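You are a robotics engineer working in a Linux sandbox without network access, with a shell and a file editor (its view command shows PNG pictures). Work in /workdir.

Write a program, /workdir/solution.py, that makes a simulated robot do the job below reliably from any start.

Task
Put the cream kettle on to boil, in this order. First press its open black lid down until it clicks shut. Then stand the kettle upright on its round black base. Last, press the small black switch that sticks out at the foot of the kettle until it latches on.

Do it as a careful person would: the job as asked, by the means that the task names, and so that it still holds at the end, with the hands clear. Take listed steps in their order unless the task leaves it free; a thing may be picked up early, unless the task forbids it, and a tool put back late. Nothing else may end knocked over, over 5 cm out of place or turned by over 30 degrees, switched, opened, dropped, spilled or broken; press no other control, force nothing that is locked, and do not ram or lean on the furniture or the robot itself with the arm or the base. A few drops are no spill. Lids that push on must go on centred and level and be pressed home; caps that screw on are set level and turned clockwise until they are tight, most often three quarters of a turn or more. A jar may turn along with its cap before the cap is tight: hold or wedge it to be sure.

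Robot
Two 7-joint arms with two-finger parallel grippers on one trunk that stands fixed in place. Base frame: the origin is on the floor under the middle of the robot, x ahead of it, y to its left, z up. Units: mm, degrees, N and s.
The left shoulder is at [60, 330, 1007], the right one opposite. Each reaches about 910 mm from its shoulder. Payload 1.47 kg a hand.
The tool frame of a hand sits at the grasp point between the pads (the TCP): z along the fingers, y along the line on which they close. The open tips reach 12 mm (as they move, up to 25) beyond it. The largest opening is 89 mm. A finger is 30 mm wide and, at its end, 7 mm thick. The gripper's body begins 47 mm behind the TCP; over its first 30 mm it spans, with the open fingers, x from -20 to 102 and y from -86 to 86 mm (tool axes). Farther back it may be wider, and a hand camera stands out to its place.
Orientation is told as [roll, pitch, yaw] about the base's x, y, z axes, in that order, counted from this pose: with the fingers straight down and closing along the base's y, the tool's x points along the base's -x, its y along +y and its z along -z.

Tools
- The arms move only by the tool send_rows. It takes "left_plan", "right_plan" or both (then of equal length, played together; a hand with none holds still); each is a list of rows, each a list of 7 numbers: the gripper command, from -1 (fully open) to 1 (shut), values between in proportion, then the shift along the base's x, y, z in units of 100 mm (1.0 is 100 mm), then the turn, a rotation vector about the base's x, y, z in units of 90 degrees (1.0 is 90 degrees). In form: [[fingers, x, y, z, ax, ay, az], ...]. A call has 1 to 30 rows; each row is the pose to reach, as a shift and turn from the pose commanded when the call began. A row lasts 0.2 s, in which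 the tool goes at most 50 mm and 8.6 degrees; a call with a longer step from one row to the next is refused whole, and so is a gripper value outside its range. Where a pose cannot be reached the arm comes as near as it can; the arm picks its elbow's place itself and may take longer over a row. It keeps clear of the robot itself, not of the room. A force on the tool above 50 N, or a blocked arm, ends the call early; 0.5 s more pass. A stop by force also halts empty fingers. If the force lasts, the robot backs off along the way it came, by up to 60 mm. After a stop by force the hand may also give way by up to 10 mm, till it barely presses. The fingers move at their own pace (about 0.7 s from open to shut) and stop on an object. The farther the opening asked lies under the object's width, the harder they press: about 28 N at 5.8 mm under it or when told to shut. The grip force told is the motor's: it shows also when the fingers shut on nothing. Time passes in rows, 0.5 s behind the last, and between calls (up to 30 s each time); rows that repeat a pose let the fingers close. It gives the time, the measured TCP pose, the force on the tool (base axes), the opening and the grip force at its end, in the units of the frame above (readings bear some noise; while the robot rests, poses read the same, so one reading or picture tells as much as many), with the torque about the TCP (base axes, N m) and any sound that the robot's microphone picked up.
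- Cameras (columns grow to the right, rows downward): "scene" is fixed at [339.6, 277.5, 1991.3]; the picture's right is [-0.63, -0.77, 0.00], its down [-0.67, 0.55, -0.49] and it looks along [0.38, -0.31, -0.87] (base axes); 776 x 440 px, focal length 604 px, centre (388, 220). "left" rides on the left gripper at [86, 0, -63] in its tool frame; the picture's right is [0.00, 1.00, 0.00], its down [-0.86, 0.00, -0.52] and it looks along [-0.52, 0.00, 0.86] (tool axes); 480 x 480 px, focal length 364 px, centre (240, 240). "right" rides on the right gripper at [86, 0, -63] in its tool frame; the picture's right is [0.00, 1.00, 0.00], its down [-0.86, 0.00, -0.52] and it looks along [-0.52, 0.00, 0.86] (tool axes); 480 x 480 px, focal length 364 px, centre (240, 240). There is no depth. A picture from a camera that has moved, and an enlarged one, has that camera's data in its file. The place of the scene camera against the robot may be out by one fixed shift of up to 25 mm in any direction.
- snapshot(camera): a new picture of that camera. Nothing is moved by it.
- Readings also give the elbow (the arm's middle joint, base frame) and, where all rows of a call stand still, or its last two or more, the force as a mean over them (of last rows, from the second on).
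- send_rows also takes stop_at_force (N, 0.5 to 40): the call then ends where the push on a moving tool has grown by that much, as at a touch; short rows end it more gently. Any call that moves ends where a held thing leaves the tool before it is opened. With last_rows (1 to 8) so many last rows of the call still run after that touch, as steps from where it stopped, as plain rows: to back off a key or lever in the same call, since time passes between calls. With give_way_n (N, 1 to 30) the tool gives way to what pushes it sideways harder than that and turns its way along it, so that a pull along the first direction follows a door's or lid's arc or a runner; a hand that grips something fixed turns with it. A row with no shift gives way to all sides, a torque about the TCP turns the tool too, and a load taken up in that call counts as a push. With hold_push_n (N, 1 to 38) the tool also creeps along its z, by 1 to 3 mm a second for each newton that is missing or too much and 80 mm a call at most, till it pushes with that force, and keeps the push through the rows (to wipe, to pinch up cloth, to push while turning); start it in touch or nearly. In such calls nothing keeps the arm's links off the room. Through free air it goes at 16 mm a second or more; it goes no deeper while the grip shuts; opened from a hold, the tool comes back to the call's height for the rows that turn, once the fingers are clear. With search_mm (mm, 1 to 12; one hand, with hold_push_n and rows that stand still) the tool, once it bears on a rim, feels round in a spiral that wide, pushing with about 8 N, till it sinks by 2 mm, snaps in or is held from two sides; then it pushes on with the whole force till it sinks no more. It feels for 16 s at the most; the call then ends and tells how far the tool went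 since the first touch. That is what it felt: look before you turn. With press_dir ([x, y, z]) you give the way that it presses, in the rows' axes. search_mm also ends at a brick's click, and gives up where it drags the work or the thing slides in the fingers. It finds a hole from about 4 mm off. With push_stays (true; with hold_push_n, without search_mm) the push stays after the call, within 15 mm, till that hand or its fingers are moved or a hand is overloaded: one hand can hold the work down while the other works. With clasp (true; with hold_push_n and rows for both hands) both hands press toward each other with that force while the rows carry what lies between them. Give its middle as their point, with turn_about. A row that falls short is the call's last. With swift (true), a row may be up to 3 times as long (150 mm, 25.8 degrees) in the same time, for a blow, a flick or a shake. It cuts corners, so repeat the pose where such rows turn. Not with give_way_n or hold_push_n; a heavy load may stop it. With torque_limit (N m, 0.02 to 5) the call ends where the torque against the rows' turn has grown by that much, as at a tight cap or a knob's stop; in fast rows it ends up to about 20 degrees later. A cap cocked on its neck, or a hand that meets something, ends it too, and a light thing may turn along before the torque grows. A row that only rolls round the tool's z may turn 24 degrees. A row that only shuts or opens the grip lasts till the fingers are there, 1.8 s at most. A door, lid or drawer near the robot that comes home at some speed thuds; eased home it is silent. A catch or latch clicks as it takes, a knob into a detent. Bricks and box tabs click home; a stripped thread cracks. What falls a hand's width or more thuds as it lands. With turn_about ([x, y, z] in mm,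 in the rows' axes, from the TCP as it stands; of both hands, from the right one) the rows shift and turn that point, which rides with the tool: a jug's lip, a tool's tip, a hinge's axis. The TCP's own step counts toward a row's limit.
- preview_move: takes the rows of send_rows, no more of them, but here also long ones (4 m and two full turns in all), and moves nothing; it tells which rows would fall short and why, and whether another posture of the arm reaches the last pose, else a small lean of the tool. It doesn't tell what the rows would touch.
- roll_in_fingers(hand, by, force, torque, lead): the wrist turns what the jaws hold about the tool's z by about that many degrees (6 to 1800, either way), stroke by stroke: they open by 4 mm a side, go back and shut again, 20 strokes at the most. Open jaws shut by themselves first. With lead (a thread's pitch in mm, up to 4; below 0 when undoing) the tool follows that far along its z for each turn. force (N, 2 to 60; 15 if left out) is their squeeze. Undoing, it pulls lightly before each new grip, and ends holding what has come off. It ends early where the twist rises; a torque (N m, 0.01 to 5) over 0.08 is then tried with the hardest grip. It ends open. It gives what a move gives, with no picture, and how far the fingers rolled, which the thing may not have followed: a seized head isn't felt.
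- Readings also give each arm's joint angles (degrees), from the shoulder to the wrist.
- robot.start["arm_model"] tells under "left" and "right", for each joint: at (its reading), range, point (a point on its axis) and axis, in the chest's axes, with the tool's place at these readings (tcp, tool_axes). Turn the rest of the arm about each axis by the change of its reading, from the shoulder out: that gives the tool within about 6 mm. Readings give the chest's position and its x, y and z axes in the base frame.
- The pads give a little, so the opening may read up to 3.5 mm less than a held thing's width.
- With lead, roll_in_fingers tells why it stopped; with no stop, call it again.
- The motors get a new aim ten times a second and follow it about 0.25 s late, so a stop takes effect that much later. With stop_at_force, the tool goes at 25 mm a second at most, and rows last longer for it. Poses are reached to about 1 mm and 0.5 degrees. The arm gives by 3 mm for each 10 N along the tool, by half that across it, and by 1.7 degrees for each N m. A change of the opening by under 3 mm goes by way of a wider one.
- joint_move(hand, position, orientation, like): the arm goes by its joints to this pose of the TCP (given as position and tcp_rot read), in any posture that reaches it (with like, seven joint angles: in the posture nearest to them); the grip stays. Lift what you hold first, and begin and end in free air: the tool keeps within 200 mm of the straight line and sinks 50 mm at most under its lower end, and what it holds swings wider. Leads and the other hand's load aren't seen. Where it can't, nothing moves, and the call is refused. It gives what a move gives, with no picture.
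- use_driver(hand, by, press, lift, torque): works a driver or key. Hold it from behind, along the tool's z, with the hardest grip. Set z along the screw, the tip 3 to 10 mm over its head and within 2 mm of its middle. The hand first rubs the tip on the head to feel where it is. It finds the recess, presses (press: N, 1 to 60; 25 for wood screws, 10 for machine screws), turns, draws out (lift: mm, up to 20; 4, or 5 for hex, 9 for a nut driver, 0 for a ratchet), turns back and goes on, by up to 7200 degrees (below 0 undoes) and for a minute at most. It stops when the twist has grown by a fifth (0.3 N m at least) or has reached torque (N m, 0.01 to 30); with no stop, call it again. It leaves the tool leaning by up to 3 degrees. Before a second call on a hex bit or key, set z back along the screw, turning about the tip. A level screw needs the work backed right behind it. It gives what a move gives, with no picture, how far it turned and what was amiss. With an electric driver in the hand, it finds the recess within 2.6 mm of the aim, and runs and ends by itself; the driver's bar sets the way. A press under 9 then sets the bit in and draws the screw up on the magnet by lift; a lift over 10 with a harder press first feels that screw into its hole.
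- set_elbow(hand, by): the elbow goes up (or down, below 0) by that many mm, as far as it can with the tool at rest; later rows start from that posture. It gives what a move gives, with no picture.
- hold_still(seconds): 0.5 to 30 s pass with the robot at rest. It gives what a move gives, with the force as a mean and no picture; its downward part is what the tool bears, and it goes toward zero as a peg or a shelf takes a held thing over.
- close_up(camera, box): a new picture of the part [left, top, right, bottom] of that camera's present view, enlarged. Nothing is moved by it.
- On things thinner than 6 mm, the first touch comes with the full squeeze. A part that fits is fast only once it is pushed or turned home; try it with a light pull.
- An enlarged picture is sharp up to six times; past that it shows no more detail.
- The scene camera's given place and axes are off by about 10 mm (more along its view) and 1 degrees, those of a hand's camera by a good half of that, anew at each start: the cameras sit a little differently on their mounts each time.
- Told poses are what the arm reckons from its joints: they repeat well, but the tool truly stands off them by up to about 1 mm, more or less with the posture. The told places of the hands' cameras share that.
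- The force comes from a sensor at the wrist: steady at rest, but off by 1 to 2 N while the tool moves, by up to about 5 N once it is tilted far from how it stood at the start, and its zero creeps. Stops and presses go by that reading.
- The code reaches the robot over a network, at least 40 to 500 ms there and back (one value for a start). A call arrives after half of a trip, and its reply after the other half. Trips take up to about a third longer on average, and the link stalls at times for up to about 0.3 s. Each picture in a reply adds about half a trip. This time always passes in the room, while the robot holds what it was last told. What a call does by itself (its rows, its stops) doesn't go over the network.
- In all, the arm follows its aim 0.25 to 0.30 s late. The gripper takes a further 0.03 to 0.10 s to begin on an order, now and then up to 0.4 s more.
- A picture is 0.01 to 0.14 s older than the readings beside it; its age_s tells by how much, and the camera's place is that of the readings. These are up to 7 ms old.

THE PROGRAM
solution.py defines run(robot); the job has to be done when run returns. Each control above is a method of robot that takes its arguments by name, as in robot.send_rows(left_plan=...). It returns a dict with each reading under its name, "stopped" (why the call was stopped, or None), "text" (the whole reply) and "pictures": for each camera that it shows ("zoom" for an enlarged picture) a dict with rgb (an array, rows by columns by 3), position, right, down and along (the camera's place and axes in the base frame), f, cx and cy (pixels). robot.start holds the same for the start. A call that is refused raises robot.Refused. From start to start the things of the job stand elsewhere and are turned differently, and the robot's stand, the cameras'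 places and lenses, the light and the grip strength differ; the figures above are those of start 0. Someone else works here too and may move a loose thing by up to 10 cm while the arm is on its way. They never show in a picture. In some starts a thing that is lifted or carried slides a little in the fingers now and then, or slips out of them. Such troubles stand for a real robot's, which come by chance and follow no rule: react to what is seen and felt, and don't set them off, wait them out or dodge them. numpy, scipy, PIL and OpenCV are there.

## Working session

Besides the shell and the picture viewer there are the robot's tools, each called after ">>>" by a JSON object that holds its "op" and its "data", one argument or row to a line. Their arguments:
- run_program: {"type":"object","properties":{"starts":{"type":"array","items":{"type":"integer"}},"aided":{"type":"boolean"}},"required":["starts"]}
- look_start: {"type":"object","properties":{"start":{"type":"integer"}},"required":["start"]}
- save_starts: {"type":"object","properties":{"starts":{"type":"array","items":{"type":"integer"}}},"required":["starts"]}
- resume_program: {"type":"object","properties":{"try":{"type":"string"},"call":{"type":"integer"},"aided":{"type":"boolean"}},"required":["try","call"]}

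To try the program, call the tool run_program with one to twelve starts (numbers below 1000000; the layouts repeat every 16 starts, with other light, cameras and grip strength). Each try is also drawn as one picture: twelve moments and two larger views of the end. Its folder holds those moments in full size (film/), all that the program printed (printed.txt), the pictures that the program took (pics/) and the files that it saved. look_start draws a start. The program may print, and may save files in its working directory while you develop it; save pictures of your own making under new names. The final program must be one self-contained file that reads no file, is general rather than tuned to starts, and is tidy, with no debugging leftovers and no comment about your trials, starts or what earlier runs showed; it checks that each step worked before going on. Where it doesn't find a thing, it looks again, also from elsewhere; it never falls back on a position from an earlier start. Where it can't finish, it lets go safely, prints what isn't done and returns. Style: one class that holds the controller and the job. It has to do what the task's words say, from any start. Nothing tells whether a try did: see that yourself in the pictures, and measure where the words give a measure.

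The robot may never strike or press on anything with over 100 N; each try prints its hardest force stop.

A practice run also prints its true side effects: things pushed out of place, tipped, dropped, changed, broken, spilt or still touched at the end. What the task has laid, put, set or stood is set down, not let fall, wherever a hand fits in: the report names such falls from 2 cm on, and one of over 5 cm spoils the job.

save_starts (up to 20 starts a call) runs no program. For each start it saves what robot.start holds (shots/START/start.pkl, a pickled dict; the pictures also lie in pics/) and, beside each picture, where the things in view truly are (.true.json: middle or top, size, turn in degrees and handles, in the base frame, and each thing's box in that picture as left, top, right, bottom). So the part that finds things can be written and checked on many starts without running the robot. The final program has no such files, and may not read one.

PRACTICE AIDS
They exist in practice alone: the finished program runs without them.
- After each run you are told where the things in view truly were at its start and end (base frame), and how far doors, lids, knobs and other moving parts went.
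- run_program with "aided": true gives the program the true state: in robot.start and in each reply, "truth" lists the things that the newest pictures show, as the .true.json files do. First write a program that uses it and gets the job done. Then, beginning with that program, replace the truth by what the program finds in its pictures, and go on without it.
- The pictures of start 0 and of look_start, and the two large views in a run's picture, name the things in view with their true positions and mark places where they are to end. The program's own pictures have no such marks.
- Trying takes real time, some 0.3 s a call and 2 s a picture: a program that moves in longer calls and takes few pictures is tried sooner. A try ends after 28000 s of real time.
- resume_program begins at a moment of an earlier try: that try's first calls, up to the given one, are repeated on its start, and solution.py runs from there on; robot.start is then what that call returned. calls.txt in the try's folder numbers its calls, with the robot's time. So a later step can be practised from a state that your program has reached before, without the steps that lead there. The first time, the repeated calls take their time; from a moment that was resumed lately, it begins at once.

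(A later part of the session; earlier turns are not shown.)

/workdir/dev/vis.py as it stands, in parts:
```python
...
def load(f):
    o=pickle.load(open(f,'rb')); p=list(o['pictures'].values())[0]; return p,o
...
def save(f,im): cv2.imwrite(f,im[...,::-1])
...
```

```bash
cd /workdir; ls; ls dev; ls runs; ls runs/009_start12; cat dev/base.py; cat dev/vis.py
```

```text
dev
pics
runs
shots
solution.py
start0
base.py
sheet.py
vis.py
x1.py
x2.py
x3.py
x4.py
x5.py
x6.py
x7.py
x8.py
002_start3
003_start3
004_start4
005_start5
006_start5
007_start5
008_start13
009_start12
calls.txt
film
film.png
k_00_left_side.pkl
k_01_right_f.pkl
k_02_left_side.pkl
k_03_right_f.pkl
k_04_left_side.pkl
k_05_right_f.pkl
k_06_left_side.pkl
k_07_right_f.pkl
k_08_left_front.pkl
k_09_left_front.pkl
k_10_left_front.pkl
k_11_left_front.pkl
k_12_left_open.pkl
k_13_left_open.pkl
k_14_left_open.pkl
k_15_left_open.pkl
k_16_right_open.pkl
k_17_right_open.pkl
k_18_right_open.pkl
k_19_right_open.pkl
k_20_right_open.pkl
k_21_left_shut.pkl
k_22_left_shut.pkl
k_23_left_shut.pkl
k_24_left_shut.pkl
k_25_right_shut.pkl
k_26_right_shut.pkl
k_27_right_shut.pkl
k_28_right_shut.pkl
k_29_right_shut.pkl
k_30_scene_shut.pkl
k_31_scenez_shut.pkl
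k_32_right_base.pkl
k_33_rightz_base.pkl
k_34_right_base.pkl
k_35_rightz_base.pkl
pics
printed.txt
solution.py
import json, pickle, warnings
warnings.simplefilter('ignore')
import numpy as np
from scipy.spatial.transform import Rotation as Rot
R0=np.diag([-1.,1.,-1.])
def rpy2R(r): return Rot.from_euler('xyz',r,degrees=True).as_matrix()@R0
def R2rpy(R): return Rot.from_matrix(R@R0).as_euler('xyz',degrees=True)
def unit(a): return np.array([np.cos(np.radians(a)),np.sin(np.radians(a)),0.])
def aim(az,pitch,roll=0.):
    """z along heading az, pitch below horizontal, camera on top for roll 0"""
    p=np.radians(pitch)
    z=unit(az)*np.cos(p)+np.array([0,0,-np.sin(p)])
    x=unit(az)*np.sin(p)+np.array([0,0,np.cos(p)])
    return np.column_stack([x,np.cross(z,x),z])@Rot.from_euler('z',roll,degrees=True).as_matrix()
class Bot:
    def __init__(s,robot):
        s.r=robot; s.last=robot.start; s.grip={'left':-1,'right':-1}; s.n=0; s.log=[]
    def pose(s,h): return np.array(s.last[h+'_position'],float), rpy2R(s.last[h+'_tcp_rot'])
    def note(s,tag,out,h=None):
        s.last=out if 'left_position' in out else s.last
        if h: print(tag,'t',out.get('time'),out.get(h+'_position'),out.get(h+'_tcp_rot'),'F',out.get(h+'_ft_force'),'T',out.get(h+'_wrist_torque'),'w',out.get(h+'_width'),[l[:110] for l in out['text'].split('\n') if not l.startswith(('left_','right_','chest','time','left joints','right joints','stops so'))])
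        return out
    def rows(s,h,p,R,step=40,turn=7,grip=None):
        p0,Ra=s.pose(h); d=np.asarray(p)-p0; w=Rot.from_matrix(R@Ra.T).as_rotvec(degrees=True)
        n=int(max(1,np.ceil(np.linalg.norm(d)/step),np.ceil(np.linalg.norm(w)/turn)))
        g=s.grip[h] if grip is None else grip
        return [[g,*(d*i/n/100),*(w*i/n/90)] for i in range(1,n+1)]
    def move(s,h,p,R=None,step=40,turn=7,grip=None,tag='move',**k):
        if R is None: R=s.pose(h)[1]
        if grip is not None: s.grip[h]=grip
        for _ in range(8):
            rows=s.rows(h,p,R,step,turn)
            out=s.note(tag,s.r.send_rows(**{h+'_plan':[[float(v) for v in r] for r in rows[:30]]},**k),h)
            if len(rows)<=30 or out['stopped']: break
        return out
    def fingers(s,h,g,n=5):
        s.grip[h]=g
        return s.note('fingers',s.r.send_rows(**{h+'_plan':[[g,0,0,0,0,0,0]]*n}),h)
    def jmove(s,h,p,R,**k):
        try: return s.note('jmove',s.r.joint_move(hand=h,position=[float(v) for v in p],orientation=[float(v) for v in R2rpy(R)],**k),h)
        except s.r.Refused as e: print('refused',e)
    def keep(s,name,out):
        pickle.dump(dict(out,reading={k:v for k,v in s.last.items() if k!='pictures'}),open(f'k_{s.n:02d}_{name}.pkl','wb')); s.n+=1
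        return out
    def snap(s,cam,name=''): return s.keep(cam+name,s.r.snapshot(camera=cam))
    def zoom(s,cam,box,name=''): return s.keep(cam+'z'+name,s.r.close_up(camera=cam,box=[int(v) for v in box]))
def thing(out,name):
    t=out['truth']
    if isinstance(t,dict): t=t.get('things',t)
    for x in t:
        if x['name']==name: return x
Z=np.array([0,0,1.])
SH={'left':np.array([60,330,1007.]),'right':np.array([60,-330,1007.])}
def stretch(h,p,R):
    d=np.asarray(p)-247*R[:,2]-SH[h]; a=d@R[:,2]; l=np.linalg.norm(d-a*R[:,2])
    return float(np.hypot(a,l-76))
def st(b,cam='scene'):
    o=b.snap(cam); s=''
    for t in o['truth']:
        if t['name']=='kettle': s+=f" K {t['centre']} yaw {t['yaw']} tilt {t['tilt']} z {t['foot_top_z']} H {t['handles'][0]}"
        if t['name']=='kettle lid': s+=f" lid {t['now']} knob {t['handles'][0]}"
        if t['name']=='kettle switch': s+=f" sw {t['now']} {t['handles'][0]}"
    print('     ',s); return o
def kpose(o):
    k=thing(o,'kettle'); c=np.array(k['centre'])-31.5*unit(k['yaw']); c[2]=k['foot_top_z'][0]
    return c,k['yaw']
def path(b,h,poses,tag='path',**k):
    p0,Ra=b.pose(h); rows=[[b.grip[h],*((p-p0)/100),*(Rot.from_matrix(R@Ra.T).as_rotvec(degrees=True)/90)] for p,R in poses]
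    return b.note(tag,b.r.send_rows(**{h+'_plan':[[float(v) for v in r] for r in rows]},**k),h)
def lidpts():
    P=[]
    for s in np.arange(3,101,3.):
        for t in np.arange(-58,59,3.):
            q=np.hypot(s-61,t)
            if q<59: P.append([s,t,3+8*(1-(q/59)**2)])
    for a in np.arange(0,6.28,0.3):
        for r,n in ((0,28),(6,27.5),(10,26),(12,23)): P.append([77+r*np.cos(a),r*np.sin(a),n])
    return np.array(P)
def lidpath(c,yaw,R,angles,s0=77):
    u=unit(yaw); t=np.cross(Z,u); L=lidpts(); out=[]
    for a in np.radians(angles):
        S=-u*np.cos(a)+Z*np.sin(a); N=u*np.sin(a)+Z*np.cos(a); H=c+61*u+199*Z
        W=H+L[:,:1]*S+L[:,1:2]*t+L[:,2:]*N
        for n in np.arange(90,0,-0.5):
            p=H+s0*S+n*N-20*R[:,2]
            q=(W-p)@R
            if np.any((abs(q[:,0])<15)&(abs(q[:,1])<9)&(q[:,2]<25)&(q[:,2]>-47)): break
        out.append((p,N))
    return out
def straddle(c,yaw,skew,pitch,psi,zg=120,deep=8):
    az=yaw+180+skew; A=aim(az,pitch); z=A[:,2]; m=A[:,0]; n=np.cross(z,m); u=unit(yaw)
    if n@u<0: n=-n
    p=np.radians(psi); e=np.sin(p)*n+np.cos(p)*m
    return c+124.5*u+zg*Z+deep*z, np.column_stack([e,np.cross(z,e),z])
def cmd(w): return float(np.clip(1-2*w/88.8,-1,1))
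def lookat(cam,target):
    """tool pose that puts the camera at cam looking at target, camera on top"""
    d=np.asarray(target,float)-cam; az=np.degrees(np.arctan2(d[1],d[0])); el=np.degrees(np.arctan2(-d[2],np.hypot(d[0],d[1])))
    R=aim(az,el-31.1); return np.asarray(cam,float)-R@[86,0,-63],R
def zoom_on(b,cam,P,rad,name=''):
    o=b.snap(cam,name); c=o['pictures'][cam]; d=np.asarray(P)-c['position']; z=d@c['along']
    x=c['cx']+c['f']*(d@c['right'])/z; y=c['cy']+c['f']*(d@c['down'])/z; r=c['f']*rad/z; H,W=c['rgb'].shape[:2]
    try: return b.zoom(cam,[max(0,x-r),max(0,y-r),min(W,x+r),min(H,y+r)],name)
    except b.r.Refused as e: print(e)
import numpy as np, cv2, pickle, json, glob
from base import *
def load(f):
    o=pickle.load(open(f,'rb')); p=list(o['pictures'].values())[0]; return p,o
def proj(c,P):
    d=np.asarray(P,float)-c['position']; z=d@c['along']
    return np.stack([c['cx']+c['f']*(d@c['right'])/z, c['cy']+c['f']*(d@c['down'])/z],-1)
def rect(c,o,u,v,ur,vr,s=3,grid=20):
    U,V=np.meshgrid(np.arange(ur[0],ur[1],1/s),np.arange(vr[1],vr[0],-1/s))
    q=proj(c,o+U[...,None]*u+V[...,None]*v).astype(np.float32)-0.5
    im=cv2.remap(c['rgb'],q[...,0],q[...,1],cv2.INTER_CUBIC)
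    im=(255*(im/255.)**0.6).astype(np.uint8)
    for a in range(-400,400,grid):
        x=int((a-ur[0])*s); y=int((vr[1]-a)*s)
        if 0<=x<im.shape[1]: im[:,x]=im[:,x]*0.6+np.array([0,100,100]); cv2.putText(im,str(a),(x+1,10),0,0.35,(255,0,0))
        if 0<=y<im.shape[0]: im[y]=im[y]*0.6+np.array([0,100,100]); cv2.putText(im,str(a),(0,y-1),0,0.35,(255,0,0))
    return im
def save(f,im): cv2.imwrite(f,im[...,::-1])
def truth_pose(o):
    """6-dof pose of the kettle from the truth's points"""
    T={t['name']:t for t in o['truth']}
    A=[];B=[]
    if 'kettle' in T: A+=[[31.5,0,98],[124.2,0,113]]; B+=[T['kettle']['centre'],T['kettle']['handles'][0]]
    if 'kettle lid' in T: A+=[[61,0,199]]; B+=[T['kettle lid']['pivot']]
    if 'kettle switch' in T: A+=[[36,-62.4,22]]; B+=[T['kettle switch']['pivot']]
    if 'kettle lid' in T and T['kettle lid']['now']<0.5: A+=[[-12.5,0,222]]; B+=[T['kettle lid']['handles'][0]]
    A=np.array(A,float);B=np.array(B,float)
    R=Rot.align_vectors(B-B.mean(0),A-A.mean(0))[0]
    return B.mean(0)-R.apply(A.mean(0)),R
```

```bash
cd /workdir/dev; cat sheet.py; python sheet.py /tmp/a.png 4 ../runs/009_start12/k_0[0-9]*.pkl ../runs/009_start12/k_1[01]*.pkl; python sheet.py /tmp/b.png 4 ../runs/009_start12/k_1[2-9]*.pkl ../runs/009_start12/k_2[0-3]*.pkl;  python sheet.py /tmp/c.png 4 ../runs/009_start12/k_2[4-9]*.pkl ../runs/009_start12/k_3*.pkl
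```

```text
import sys
from PIL import Image, ImageDraw
out=sys.argv[1]; cols=int(sys.argv[2]); fs=sys.argv[3:]
ims=[Image.open(f).convert('RGB') for f in fs]
H=min(480,max(i.height for i in ims))
ims=[i.resize((i.width*H//i.height,H)) if i.height!=H else i for i in ims]
W=max(i.width for i in ims)
S=Image.new('RGB',(W*cols,H*((len(ims)+cols-1)//cols)))
for n,(i,f) in enumerate(zip(ims,fs)):
    ImageDraw.Draw(i).text((4,4),f[-26:],fill=(255,0,0)); S.paste(i,((n%cols)*W,(n//cols)*H))
S.save(out)Traceback (most recent call last):
  File "/workdir/dev/sheet.py", line 4, in <module>
    ims=[Image.open(f).convert('RGB') for f in fs]
         ~~~~~~~~~~^^^
    raise UnidentifiedImageError(msg)
PIL.UnidentifiedImageError: cannot identify image file '../runs/009_start12/k_00_left_side.pkl'
Traceback (most recent call last):
  File "/workdir/dev/sheet.py", line 4, in <module>
    ims=[Image.open(f).convert('RGB') for f in fs]
         ~~~~~~~~~~^^^
PIL.UnidentifiedImageError: cannot identify image file '../runs/009_start12/k_12_left_open.pkl'
Traceback (most recent call last):
  File "/workdir/dev/sheet.py", line 4, in <module>
    ims=[Image.open(f).convert('RGB') for f in fs]
         ~~~~~~~~~~^^^
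PIL.UnidentifiedImageError: cannot identify image file '../runs/009_start12/k_24_left_shut.pkl'
```

View /tmp/a.png

```text
The path /tmp/a.png does not exist. Please provide a valid path.
```

View /tmp/b.png

```text
The path /tmp/b.png does not exist. Please provide a valid path.
```

View /tmp/c.png

```text
The path /tmp/c.png does not exist. Please provide a valid path.
```

```bash
cd /workdir/dev; cat > sheet.py <<'E'
import sys, pickle
from PIL import Image, ImageDraw
out=sys.argv[1]; cols=int(sys.argv[2]); fs=sys.argv[3:]
def op(f):
    if f.endswith('pkl'): return Image.fromarray(list(pickle.load(open(f,'rb'))['pictures'].values())[0]['rgb'])
    return Image.open(f).convert('RGB')
ims=[op(f) for f in fs]
H=min(480,max(i.height for i in ims)); W=min(i.width*H//i.height for i in ims)
ims=[i.resize((min(W,i.width*H//i.height),min(H,i.height*W//i.width))) if i.size!=(W,H) else i for i in ims]
S=Image.new('RGB',(W*cols,H*((len(ims)+cols-1)//cols)))
for n,(i,f) in enumerate(zip(ims,fs)):
    ImageDraw.Draw(i).text((4,4),f[-26:],fill=(255,0,0)); S.paste(i,((n%cols)*W,(n//cols)*H))
S.save(out)
E
python sheet.py /tmp/a.png 4 ../runs/009_start12/k_0[0-9]*.pkl ../runs/009_start12/k_1[01]*.pkl; python sheet.py /tmp/b.png 4 ../runs/009_start12/k_1[2-9]*.pkl ../runs/009_start12/k_2[0-3]*.pkl;  python sheet.py /tmp/c.png 4 ../runs/009_start12/k_2[4-9]*.pkl ../runs/009_start12/k_3*.pkl
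```

```text
(no output)
```

View /tmp/a.png

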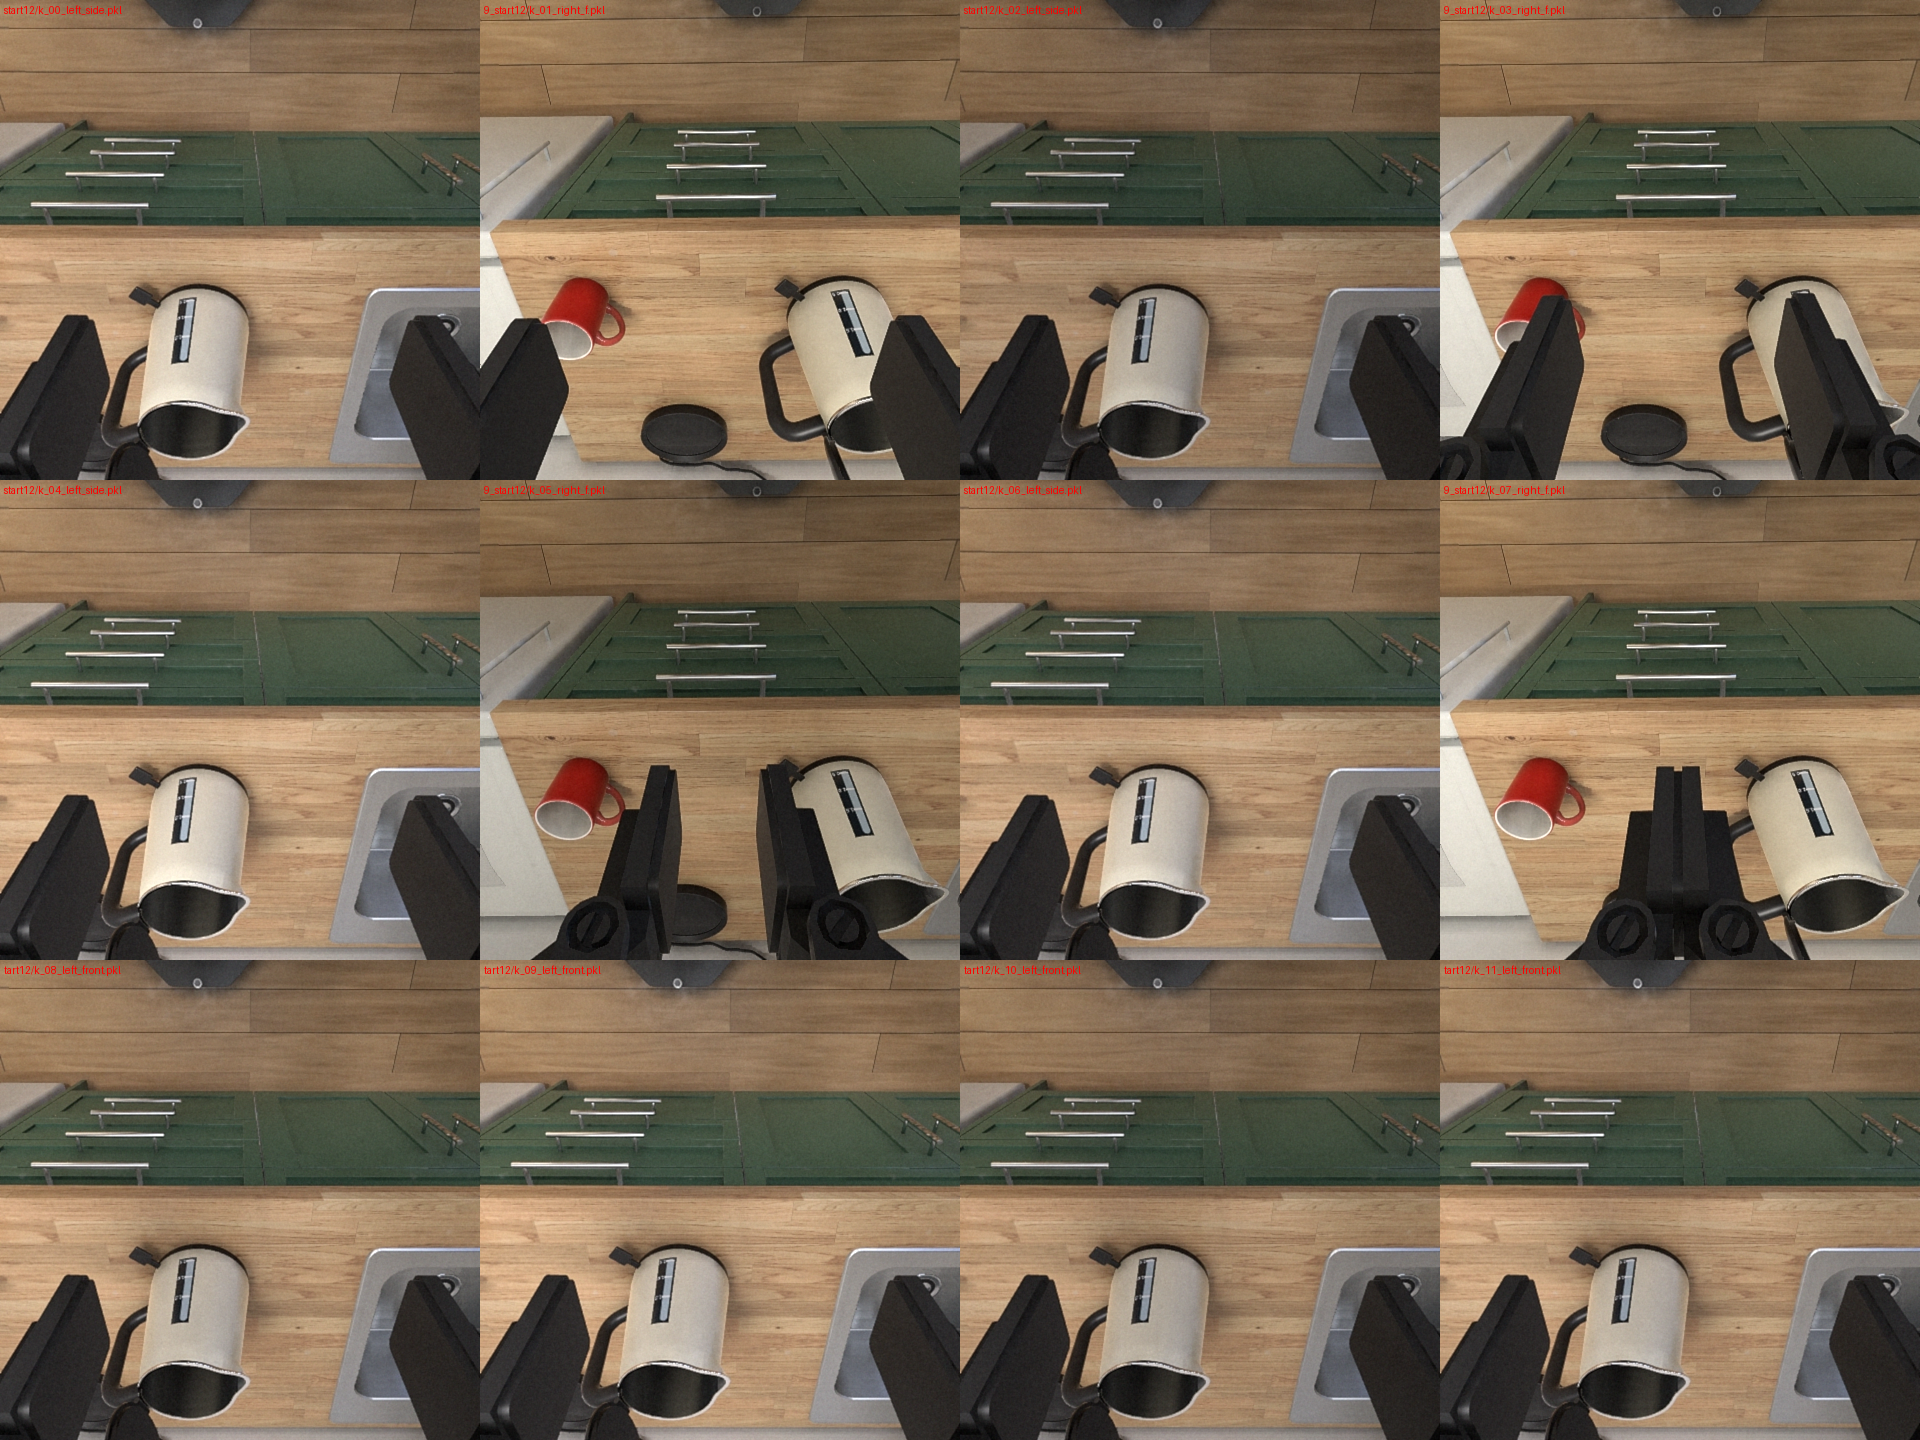

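View /tmp/b.png

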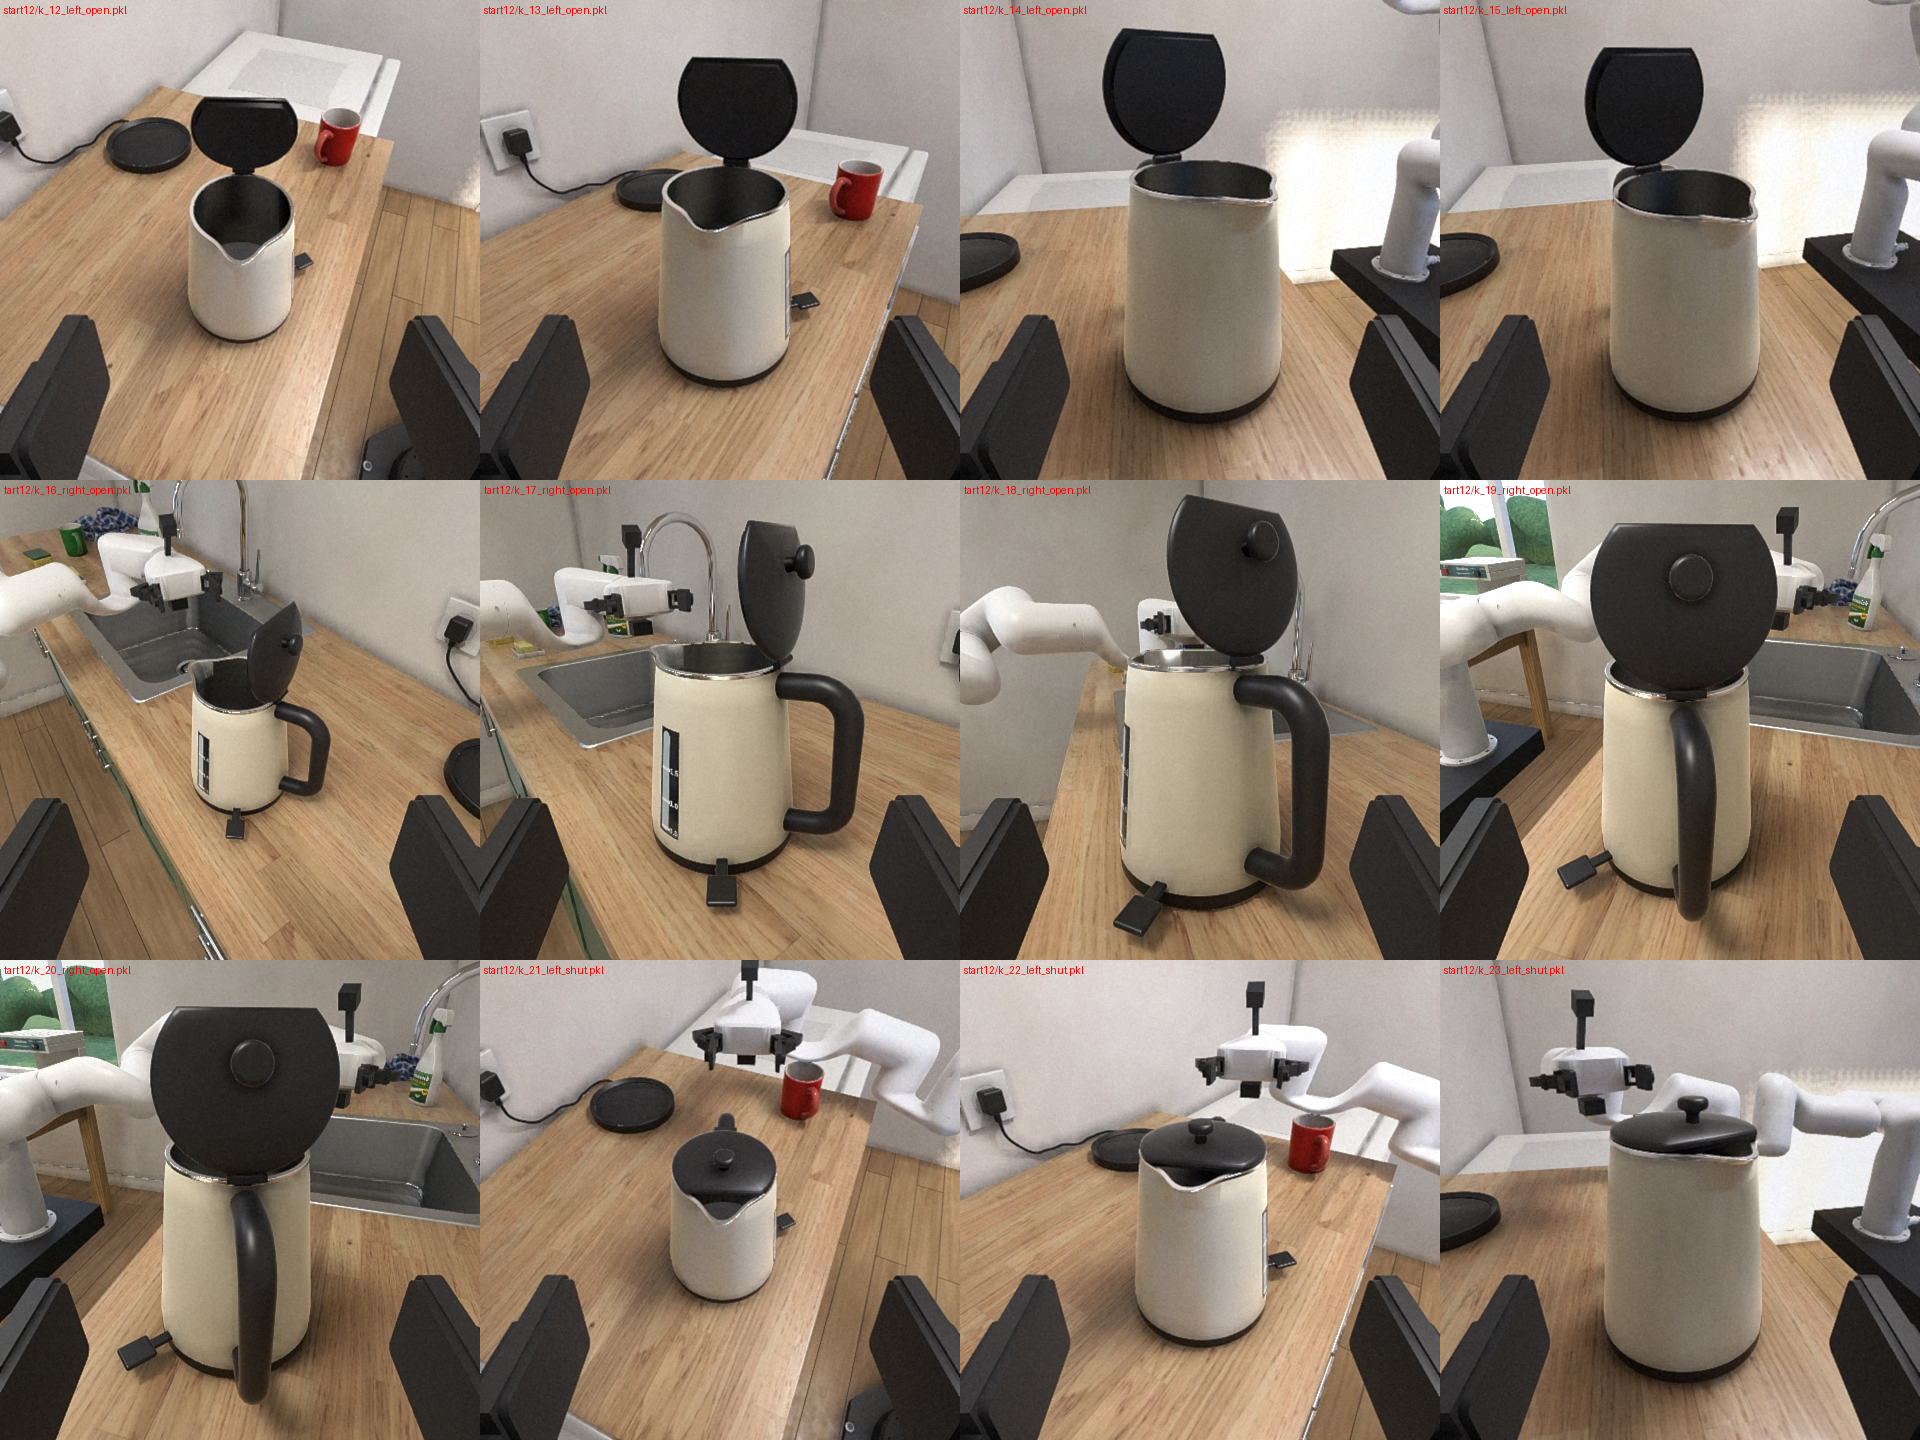

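View /tmp/c.png

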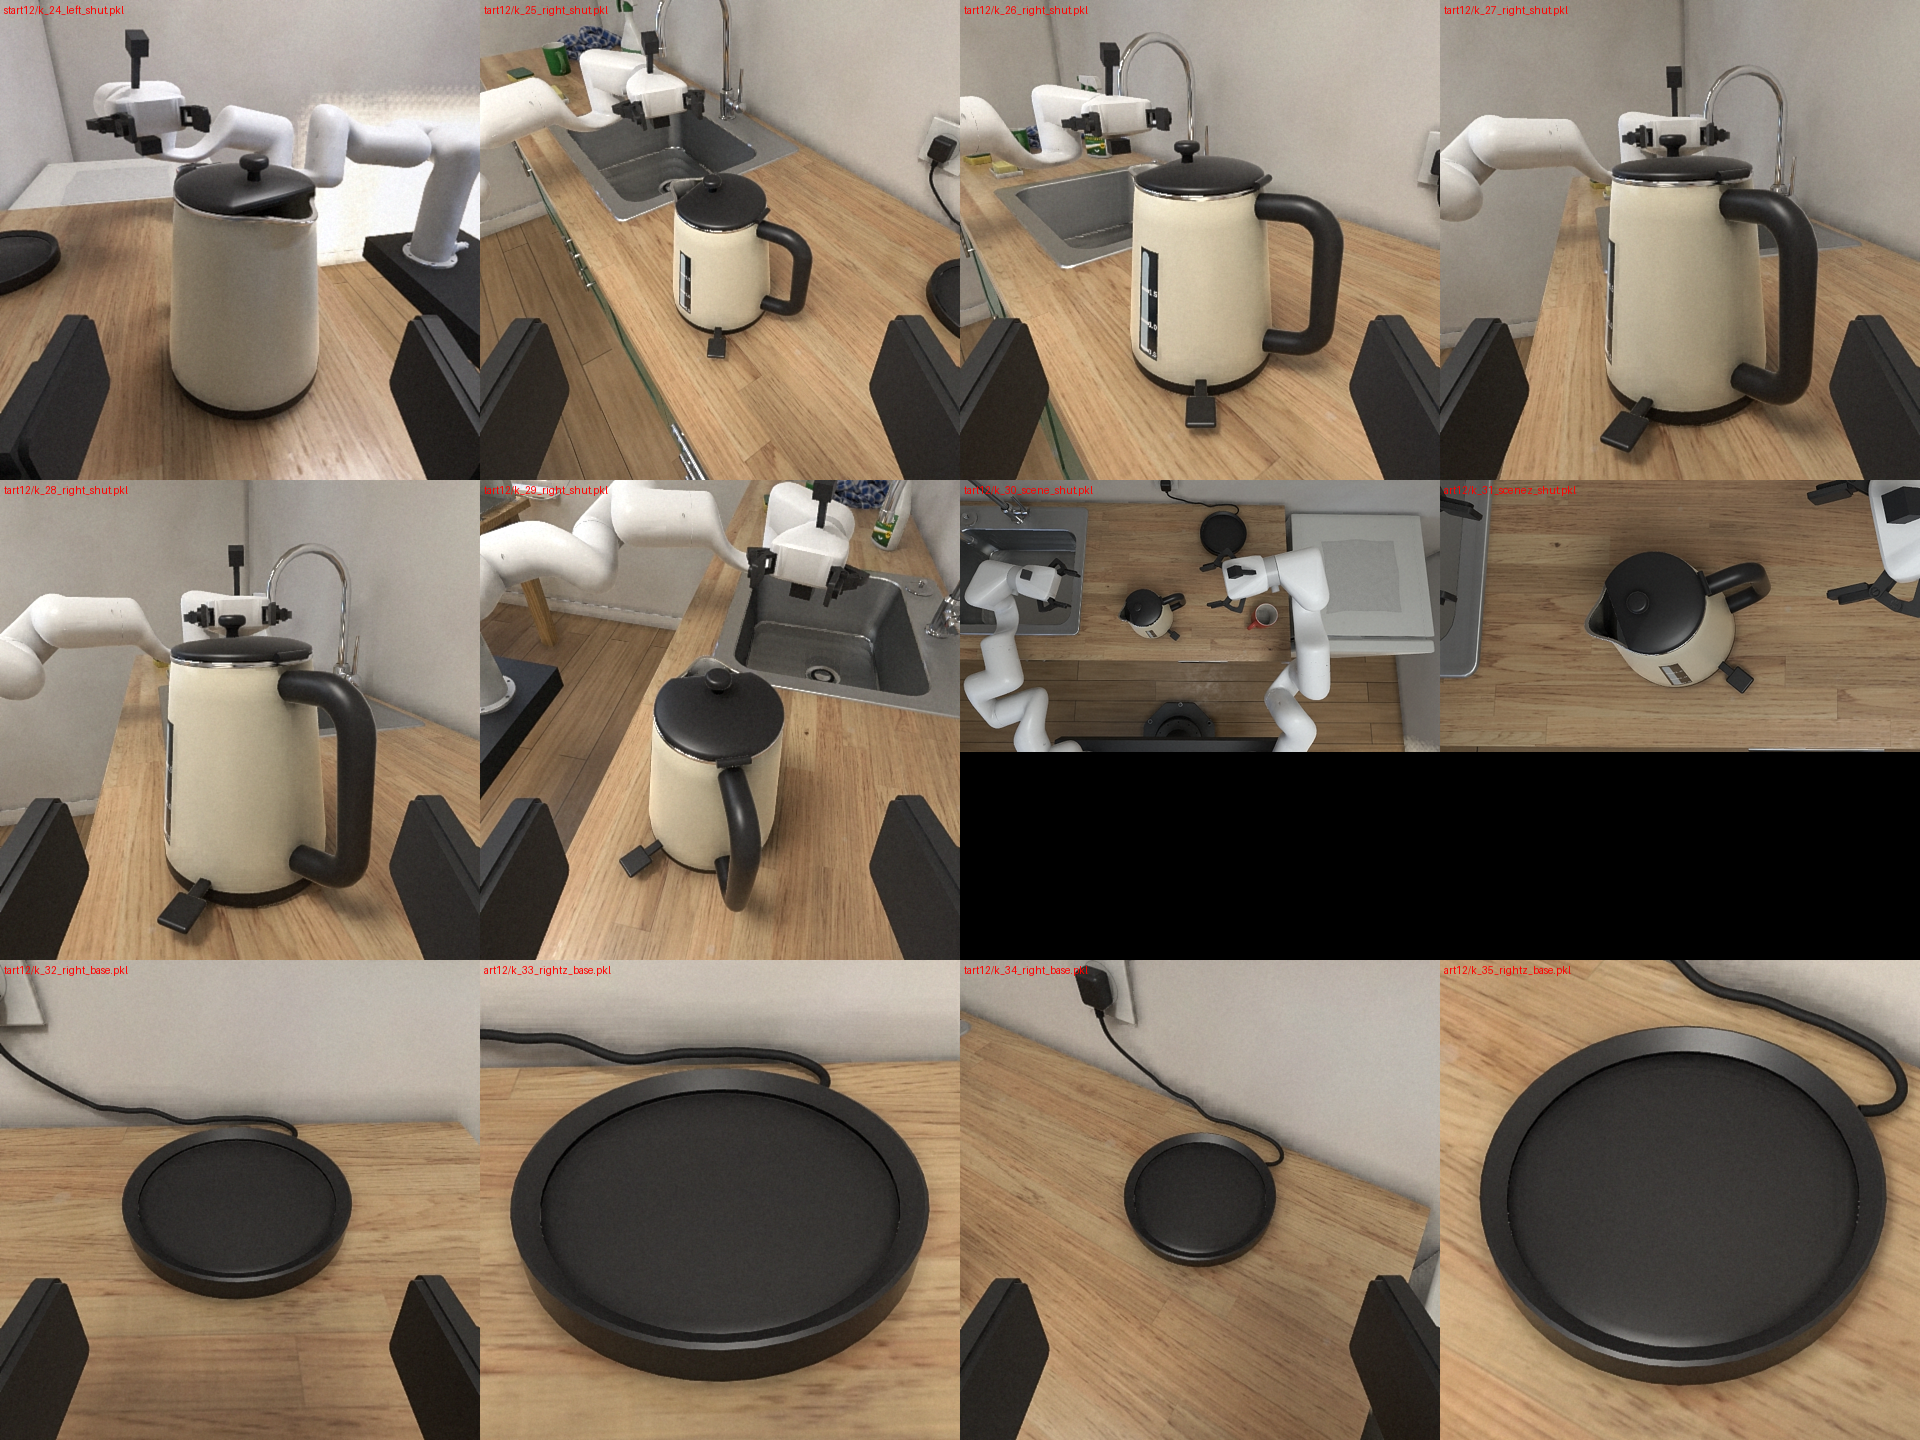

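```bash
cd /workdir; cut -c1-330 runs/009_start12/printed.txt | head -24; cat dev/x8.py | head -40; python - <<'E'
import pickle
o=pickle.load(open('/workdir/shots/0/start.pkl','rb'))
print(o['arm_model']['right'])
import json
print(open('/workdir/shots/0/pics/'+[f for f in __import__('os').listdir('/workdir/shots/0/pics') if 'scene.true' in f][0]).read().replace('\n','').replace('  ','')[:2500])
E
```

```text
refused it found no way there; nothing moved
refused it found no way there; nothing moved
fingers t 2.4 [296.4, -121.9, 1296.3] [0.0, 0.0, -0.1] F [0.0, 0.0, -0.1] T [0.0, -0.01, 0.0] w 89.0 []
673 is not a number from 0 to 480
fingers t 5.8 [296.4, -121.9, 1296.3] [0.0, 0.0, -0.1] F [-0.3, 0.0, -0.2] T [0.0, -0.05, 0.0] w 60.2 []
673 is not a number from 0 to 480
fingers t 9.1 [296.5, -122.0, 1296.3] [0.0, 0.0, -0.2] F [-0.2, -0.1, -0.2] T [0.01, -0.03, 0.0] w 24.0 []
673 is not a number from 0 to 480
fingers t 12.3 [296.4, -121.9, 1296.3] [0.0, 0.0, -0.1] F [-0.1, 0.0, -0.2] T [0.0, -0.01, 0.01] w 0.0 []
673 is not a number from 0 to 480
move t 17.9 [561.0, -61.0, 1399.3] [89.8, 0.1, -90.0] F [-3.6, 5.4, 0.4] T [-0.02, 0.08, -0.81] w 0.0 []
fingers t 20.4 [560.0, -60.4, 1400.5] [90.0, 0.0, -90.1] F [-3.7, 5.5, 0.6] T [-0.01, 0.09, -0.81] w 89.0 []
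673 is not a number from 0 to 480
fingers t 23.5 [560.0, -60.4, 1400.5] [90.0, 0.0, -90.1] F [-3.7, 5.5, 0.7] T [-0.01, 0.11, -0.8] w 59.5 []
673 is not a number from 0 to 480
fingers t 26.4 [560.0, -60.4, 1400.5] [90.0, 0.0, -90.1] F [-3.8, 5.8, 0.3] T [-0.02, 0.05, -0.85] w 23.7 []
673 is not a number from 0 to 480
fingers t 29.1 [560.0, -60.4, 1400.5] [90.0, 0.0, -90.1] F [-3.8, 5.7, 0.4] T [-0.01, 0.05, -0.84] w 0.0 []
673 is not a number from 0 to 480
fingers t 32.3 [560.0, -60.4, 1400.1] [90.0, 0.0, -90.1] F [-3.5, 5.4, 0.1] T [-0.02, 0.02, -0.79] w 89.0 []
move t 35.7 [399.8, -249.7, 1349.0] [-0.2, 70.0, -150.1] F [-2.9, 2.9, -0.6] T [-0.14, -0.22, -0.55] w 89.0 []
move t 40.3 [532.5, 301.7, 1298.1] [0.6, 70.8, 113.9] F [-3.2, 1.8, -3.2] T [-0.52, -0.31, 0.29] w 89.0 []
move t 42.4 [501.3, 278.6, 1162.0] [-3.3, 88.7, 119.4] F [-3.6, 1.4, -3.7] T [-0.43, -0.27, 0.31] w 89.0 []
move t 45.2 [677.1, 277.5, 1102.2] [-179.2, 83.4, -100.3] F [-5.1, 2.2, -3.7] T [-0.45, 0.23, 0.76] w 89.0 []
def run(robot):
    b=Bot(robot)
    c,yaw=kpose(robot.start); u=unit(yaw); B=np.array(thing(robot.start,'kettle base')['top'])
    P=np.array([560,-60,1400.])
    b.jmove('right',P,aim(0,0)); b.jmove('left',*lookat(np.array([480,280,1400.]),P-[80,0,0]))
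    for w in (88.8,60,24,0):
        b.fingers('right',cmd(w)); zoom_on(b,'left',P-[70,0,0],130,'_side'); b.snap('right','_f'); 
    b.move('right',P,aim(0,0,-90))
    for w in (88.8,60,24,0):
        b.fingers('right',cmd(w)); zoom_on(b,'left',P-[70,0,0],130,'_front')
    b.fingers('right',-1)
    def views(tag,hand,cams):
        for cam in cams:
            b.move(hand,*lookat(np.array(cam,float),c+140*Z)); b.snap(hand,tag)
    b.move('right',[400,-250,1350],aim(30,20))
    L=([520,330,1400],[470,330,1250],[690,350,1180],[760,330,1400]); Rr=([420,-250,1400],[430,-200,1200],[600,-260,1130],[780,-200,1250],[720,-120,1450])
    views('_open','left',L); views('_open','right',Rr)
    b.move('right',[450,-250,1350],aim(30,20))
    h='left'; b.move(h,[480,250,1350],aim(-10,30),grip=1); R=aim(-10,30)
    Q=lidpath(c,yaw,R,[82,76,70,64,55,45,30,15]); p0=Q[0][0]+15*Q[0][1]
    b.move(h,p0+[0,0,70],R); b.move(h,p0,R,step=25)
    path(b,h,[(p,R) for p,_ in Q]); b.move(h,b.pose(h)[0]+120*Z,grip=-1)
    views('_shut','left',L); views('_shut','right',Rr)
    zoom_on(b,'scene',c+120*Z,170,'_shut')
    for cam in ([740,-200,1130],[760,-330,1300]):
        b.move('right',*lookat(np.array(cam,float),B)); zoom_on(b,'right',B,110,'_base')
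{'at': [38.82, -9.76, 3.47, 69.69, 0.72, 120.03, -137.36], 'range': [[-175.0, 175.0], [-116.0, 118.0], [-175.0, 175.0], [-3.0, 181.0], [-175.0, 175.0], [-95.0, 178.0], [-175.0, 175.0]], 'point': [[60.0, -330.0, 0.0], [60.0, -330.0, 0.0], [21.3, -361.1, 288.8], [59.6, -326.3, 297.6], [248.7, -151.3, 536.2], [248.7, -151.3, 536.2], [304.6, -99.8, 439.3]], 'axis': [[0.0, 0.0, 1.0], [-0.6268, 0.7791, 0.0], [-0.1321, -0.1063, 0.9855], [-0.6721, 0.7403, -0.0103], [0.6374, 0.5856, 0.5008], [-0.6768, 0.7361, 0.0007], [-0.0002, 0.0007, -1.0]], 'slides': [False, False, False, False, False, False, False], 'tcp': [304.6, -99.7, 289.5], 'tool_axes': [[-1.0, 0.0008, 0.0002], [0.0008, 1.0, 0.0007], [-0.0002, 0.0007, -1.0]]}
{"time_s": 0.0, "things": [{"name": "kettle lid", "centre": [735.0, 122.0, 1166.0], "handles": [[747.0, 105.0, 1186.0]], "moves": "turns", "axis": [0.81, 0.59, 0.0], "pivot": [739.0, 115.0, 1109.0], "now": 81.8, "shut_open": [0.0, 82.0], "box": [262, 234, 338, 273]}, {"name": "kettle", "centre": [722.0, 139.0, 1008.0], "size": [219.0, 156.0, 196.0], "yaw": -54.0, "tilt": 0, "foot_top_z": [910.0, 1106.0], "handles": [[776.0, 64.0, 1023.0]], "box": [256, 240, 351, 386]}, {"name": "kettle base", "top": [895.0, -200.0, 927.0], "size": [20.0, 20.0], "yaw": -124.0}, {"name": "kettle switch", "centre": [658.0, 63.0, 932.0], "handles": [[655.0, 59.0, 936.0]], "moves": "turns", "axis": [0.91, -0.41, 0.0], "pivot": [674.0, 99.0, 932.0], "now": 0.0, "shut_open": [0.0, 14.0], "box": [349, 316, 376, 333]}]}
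```

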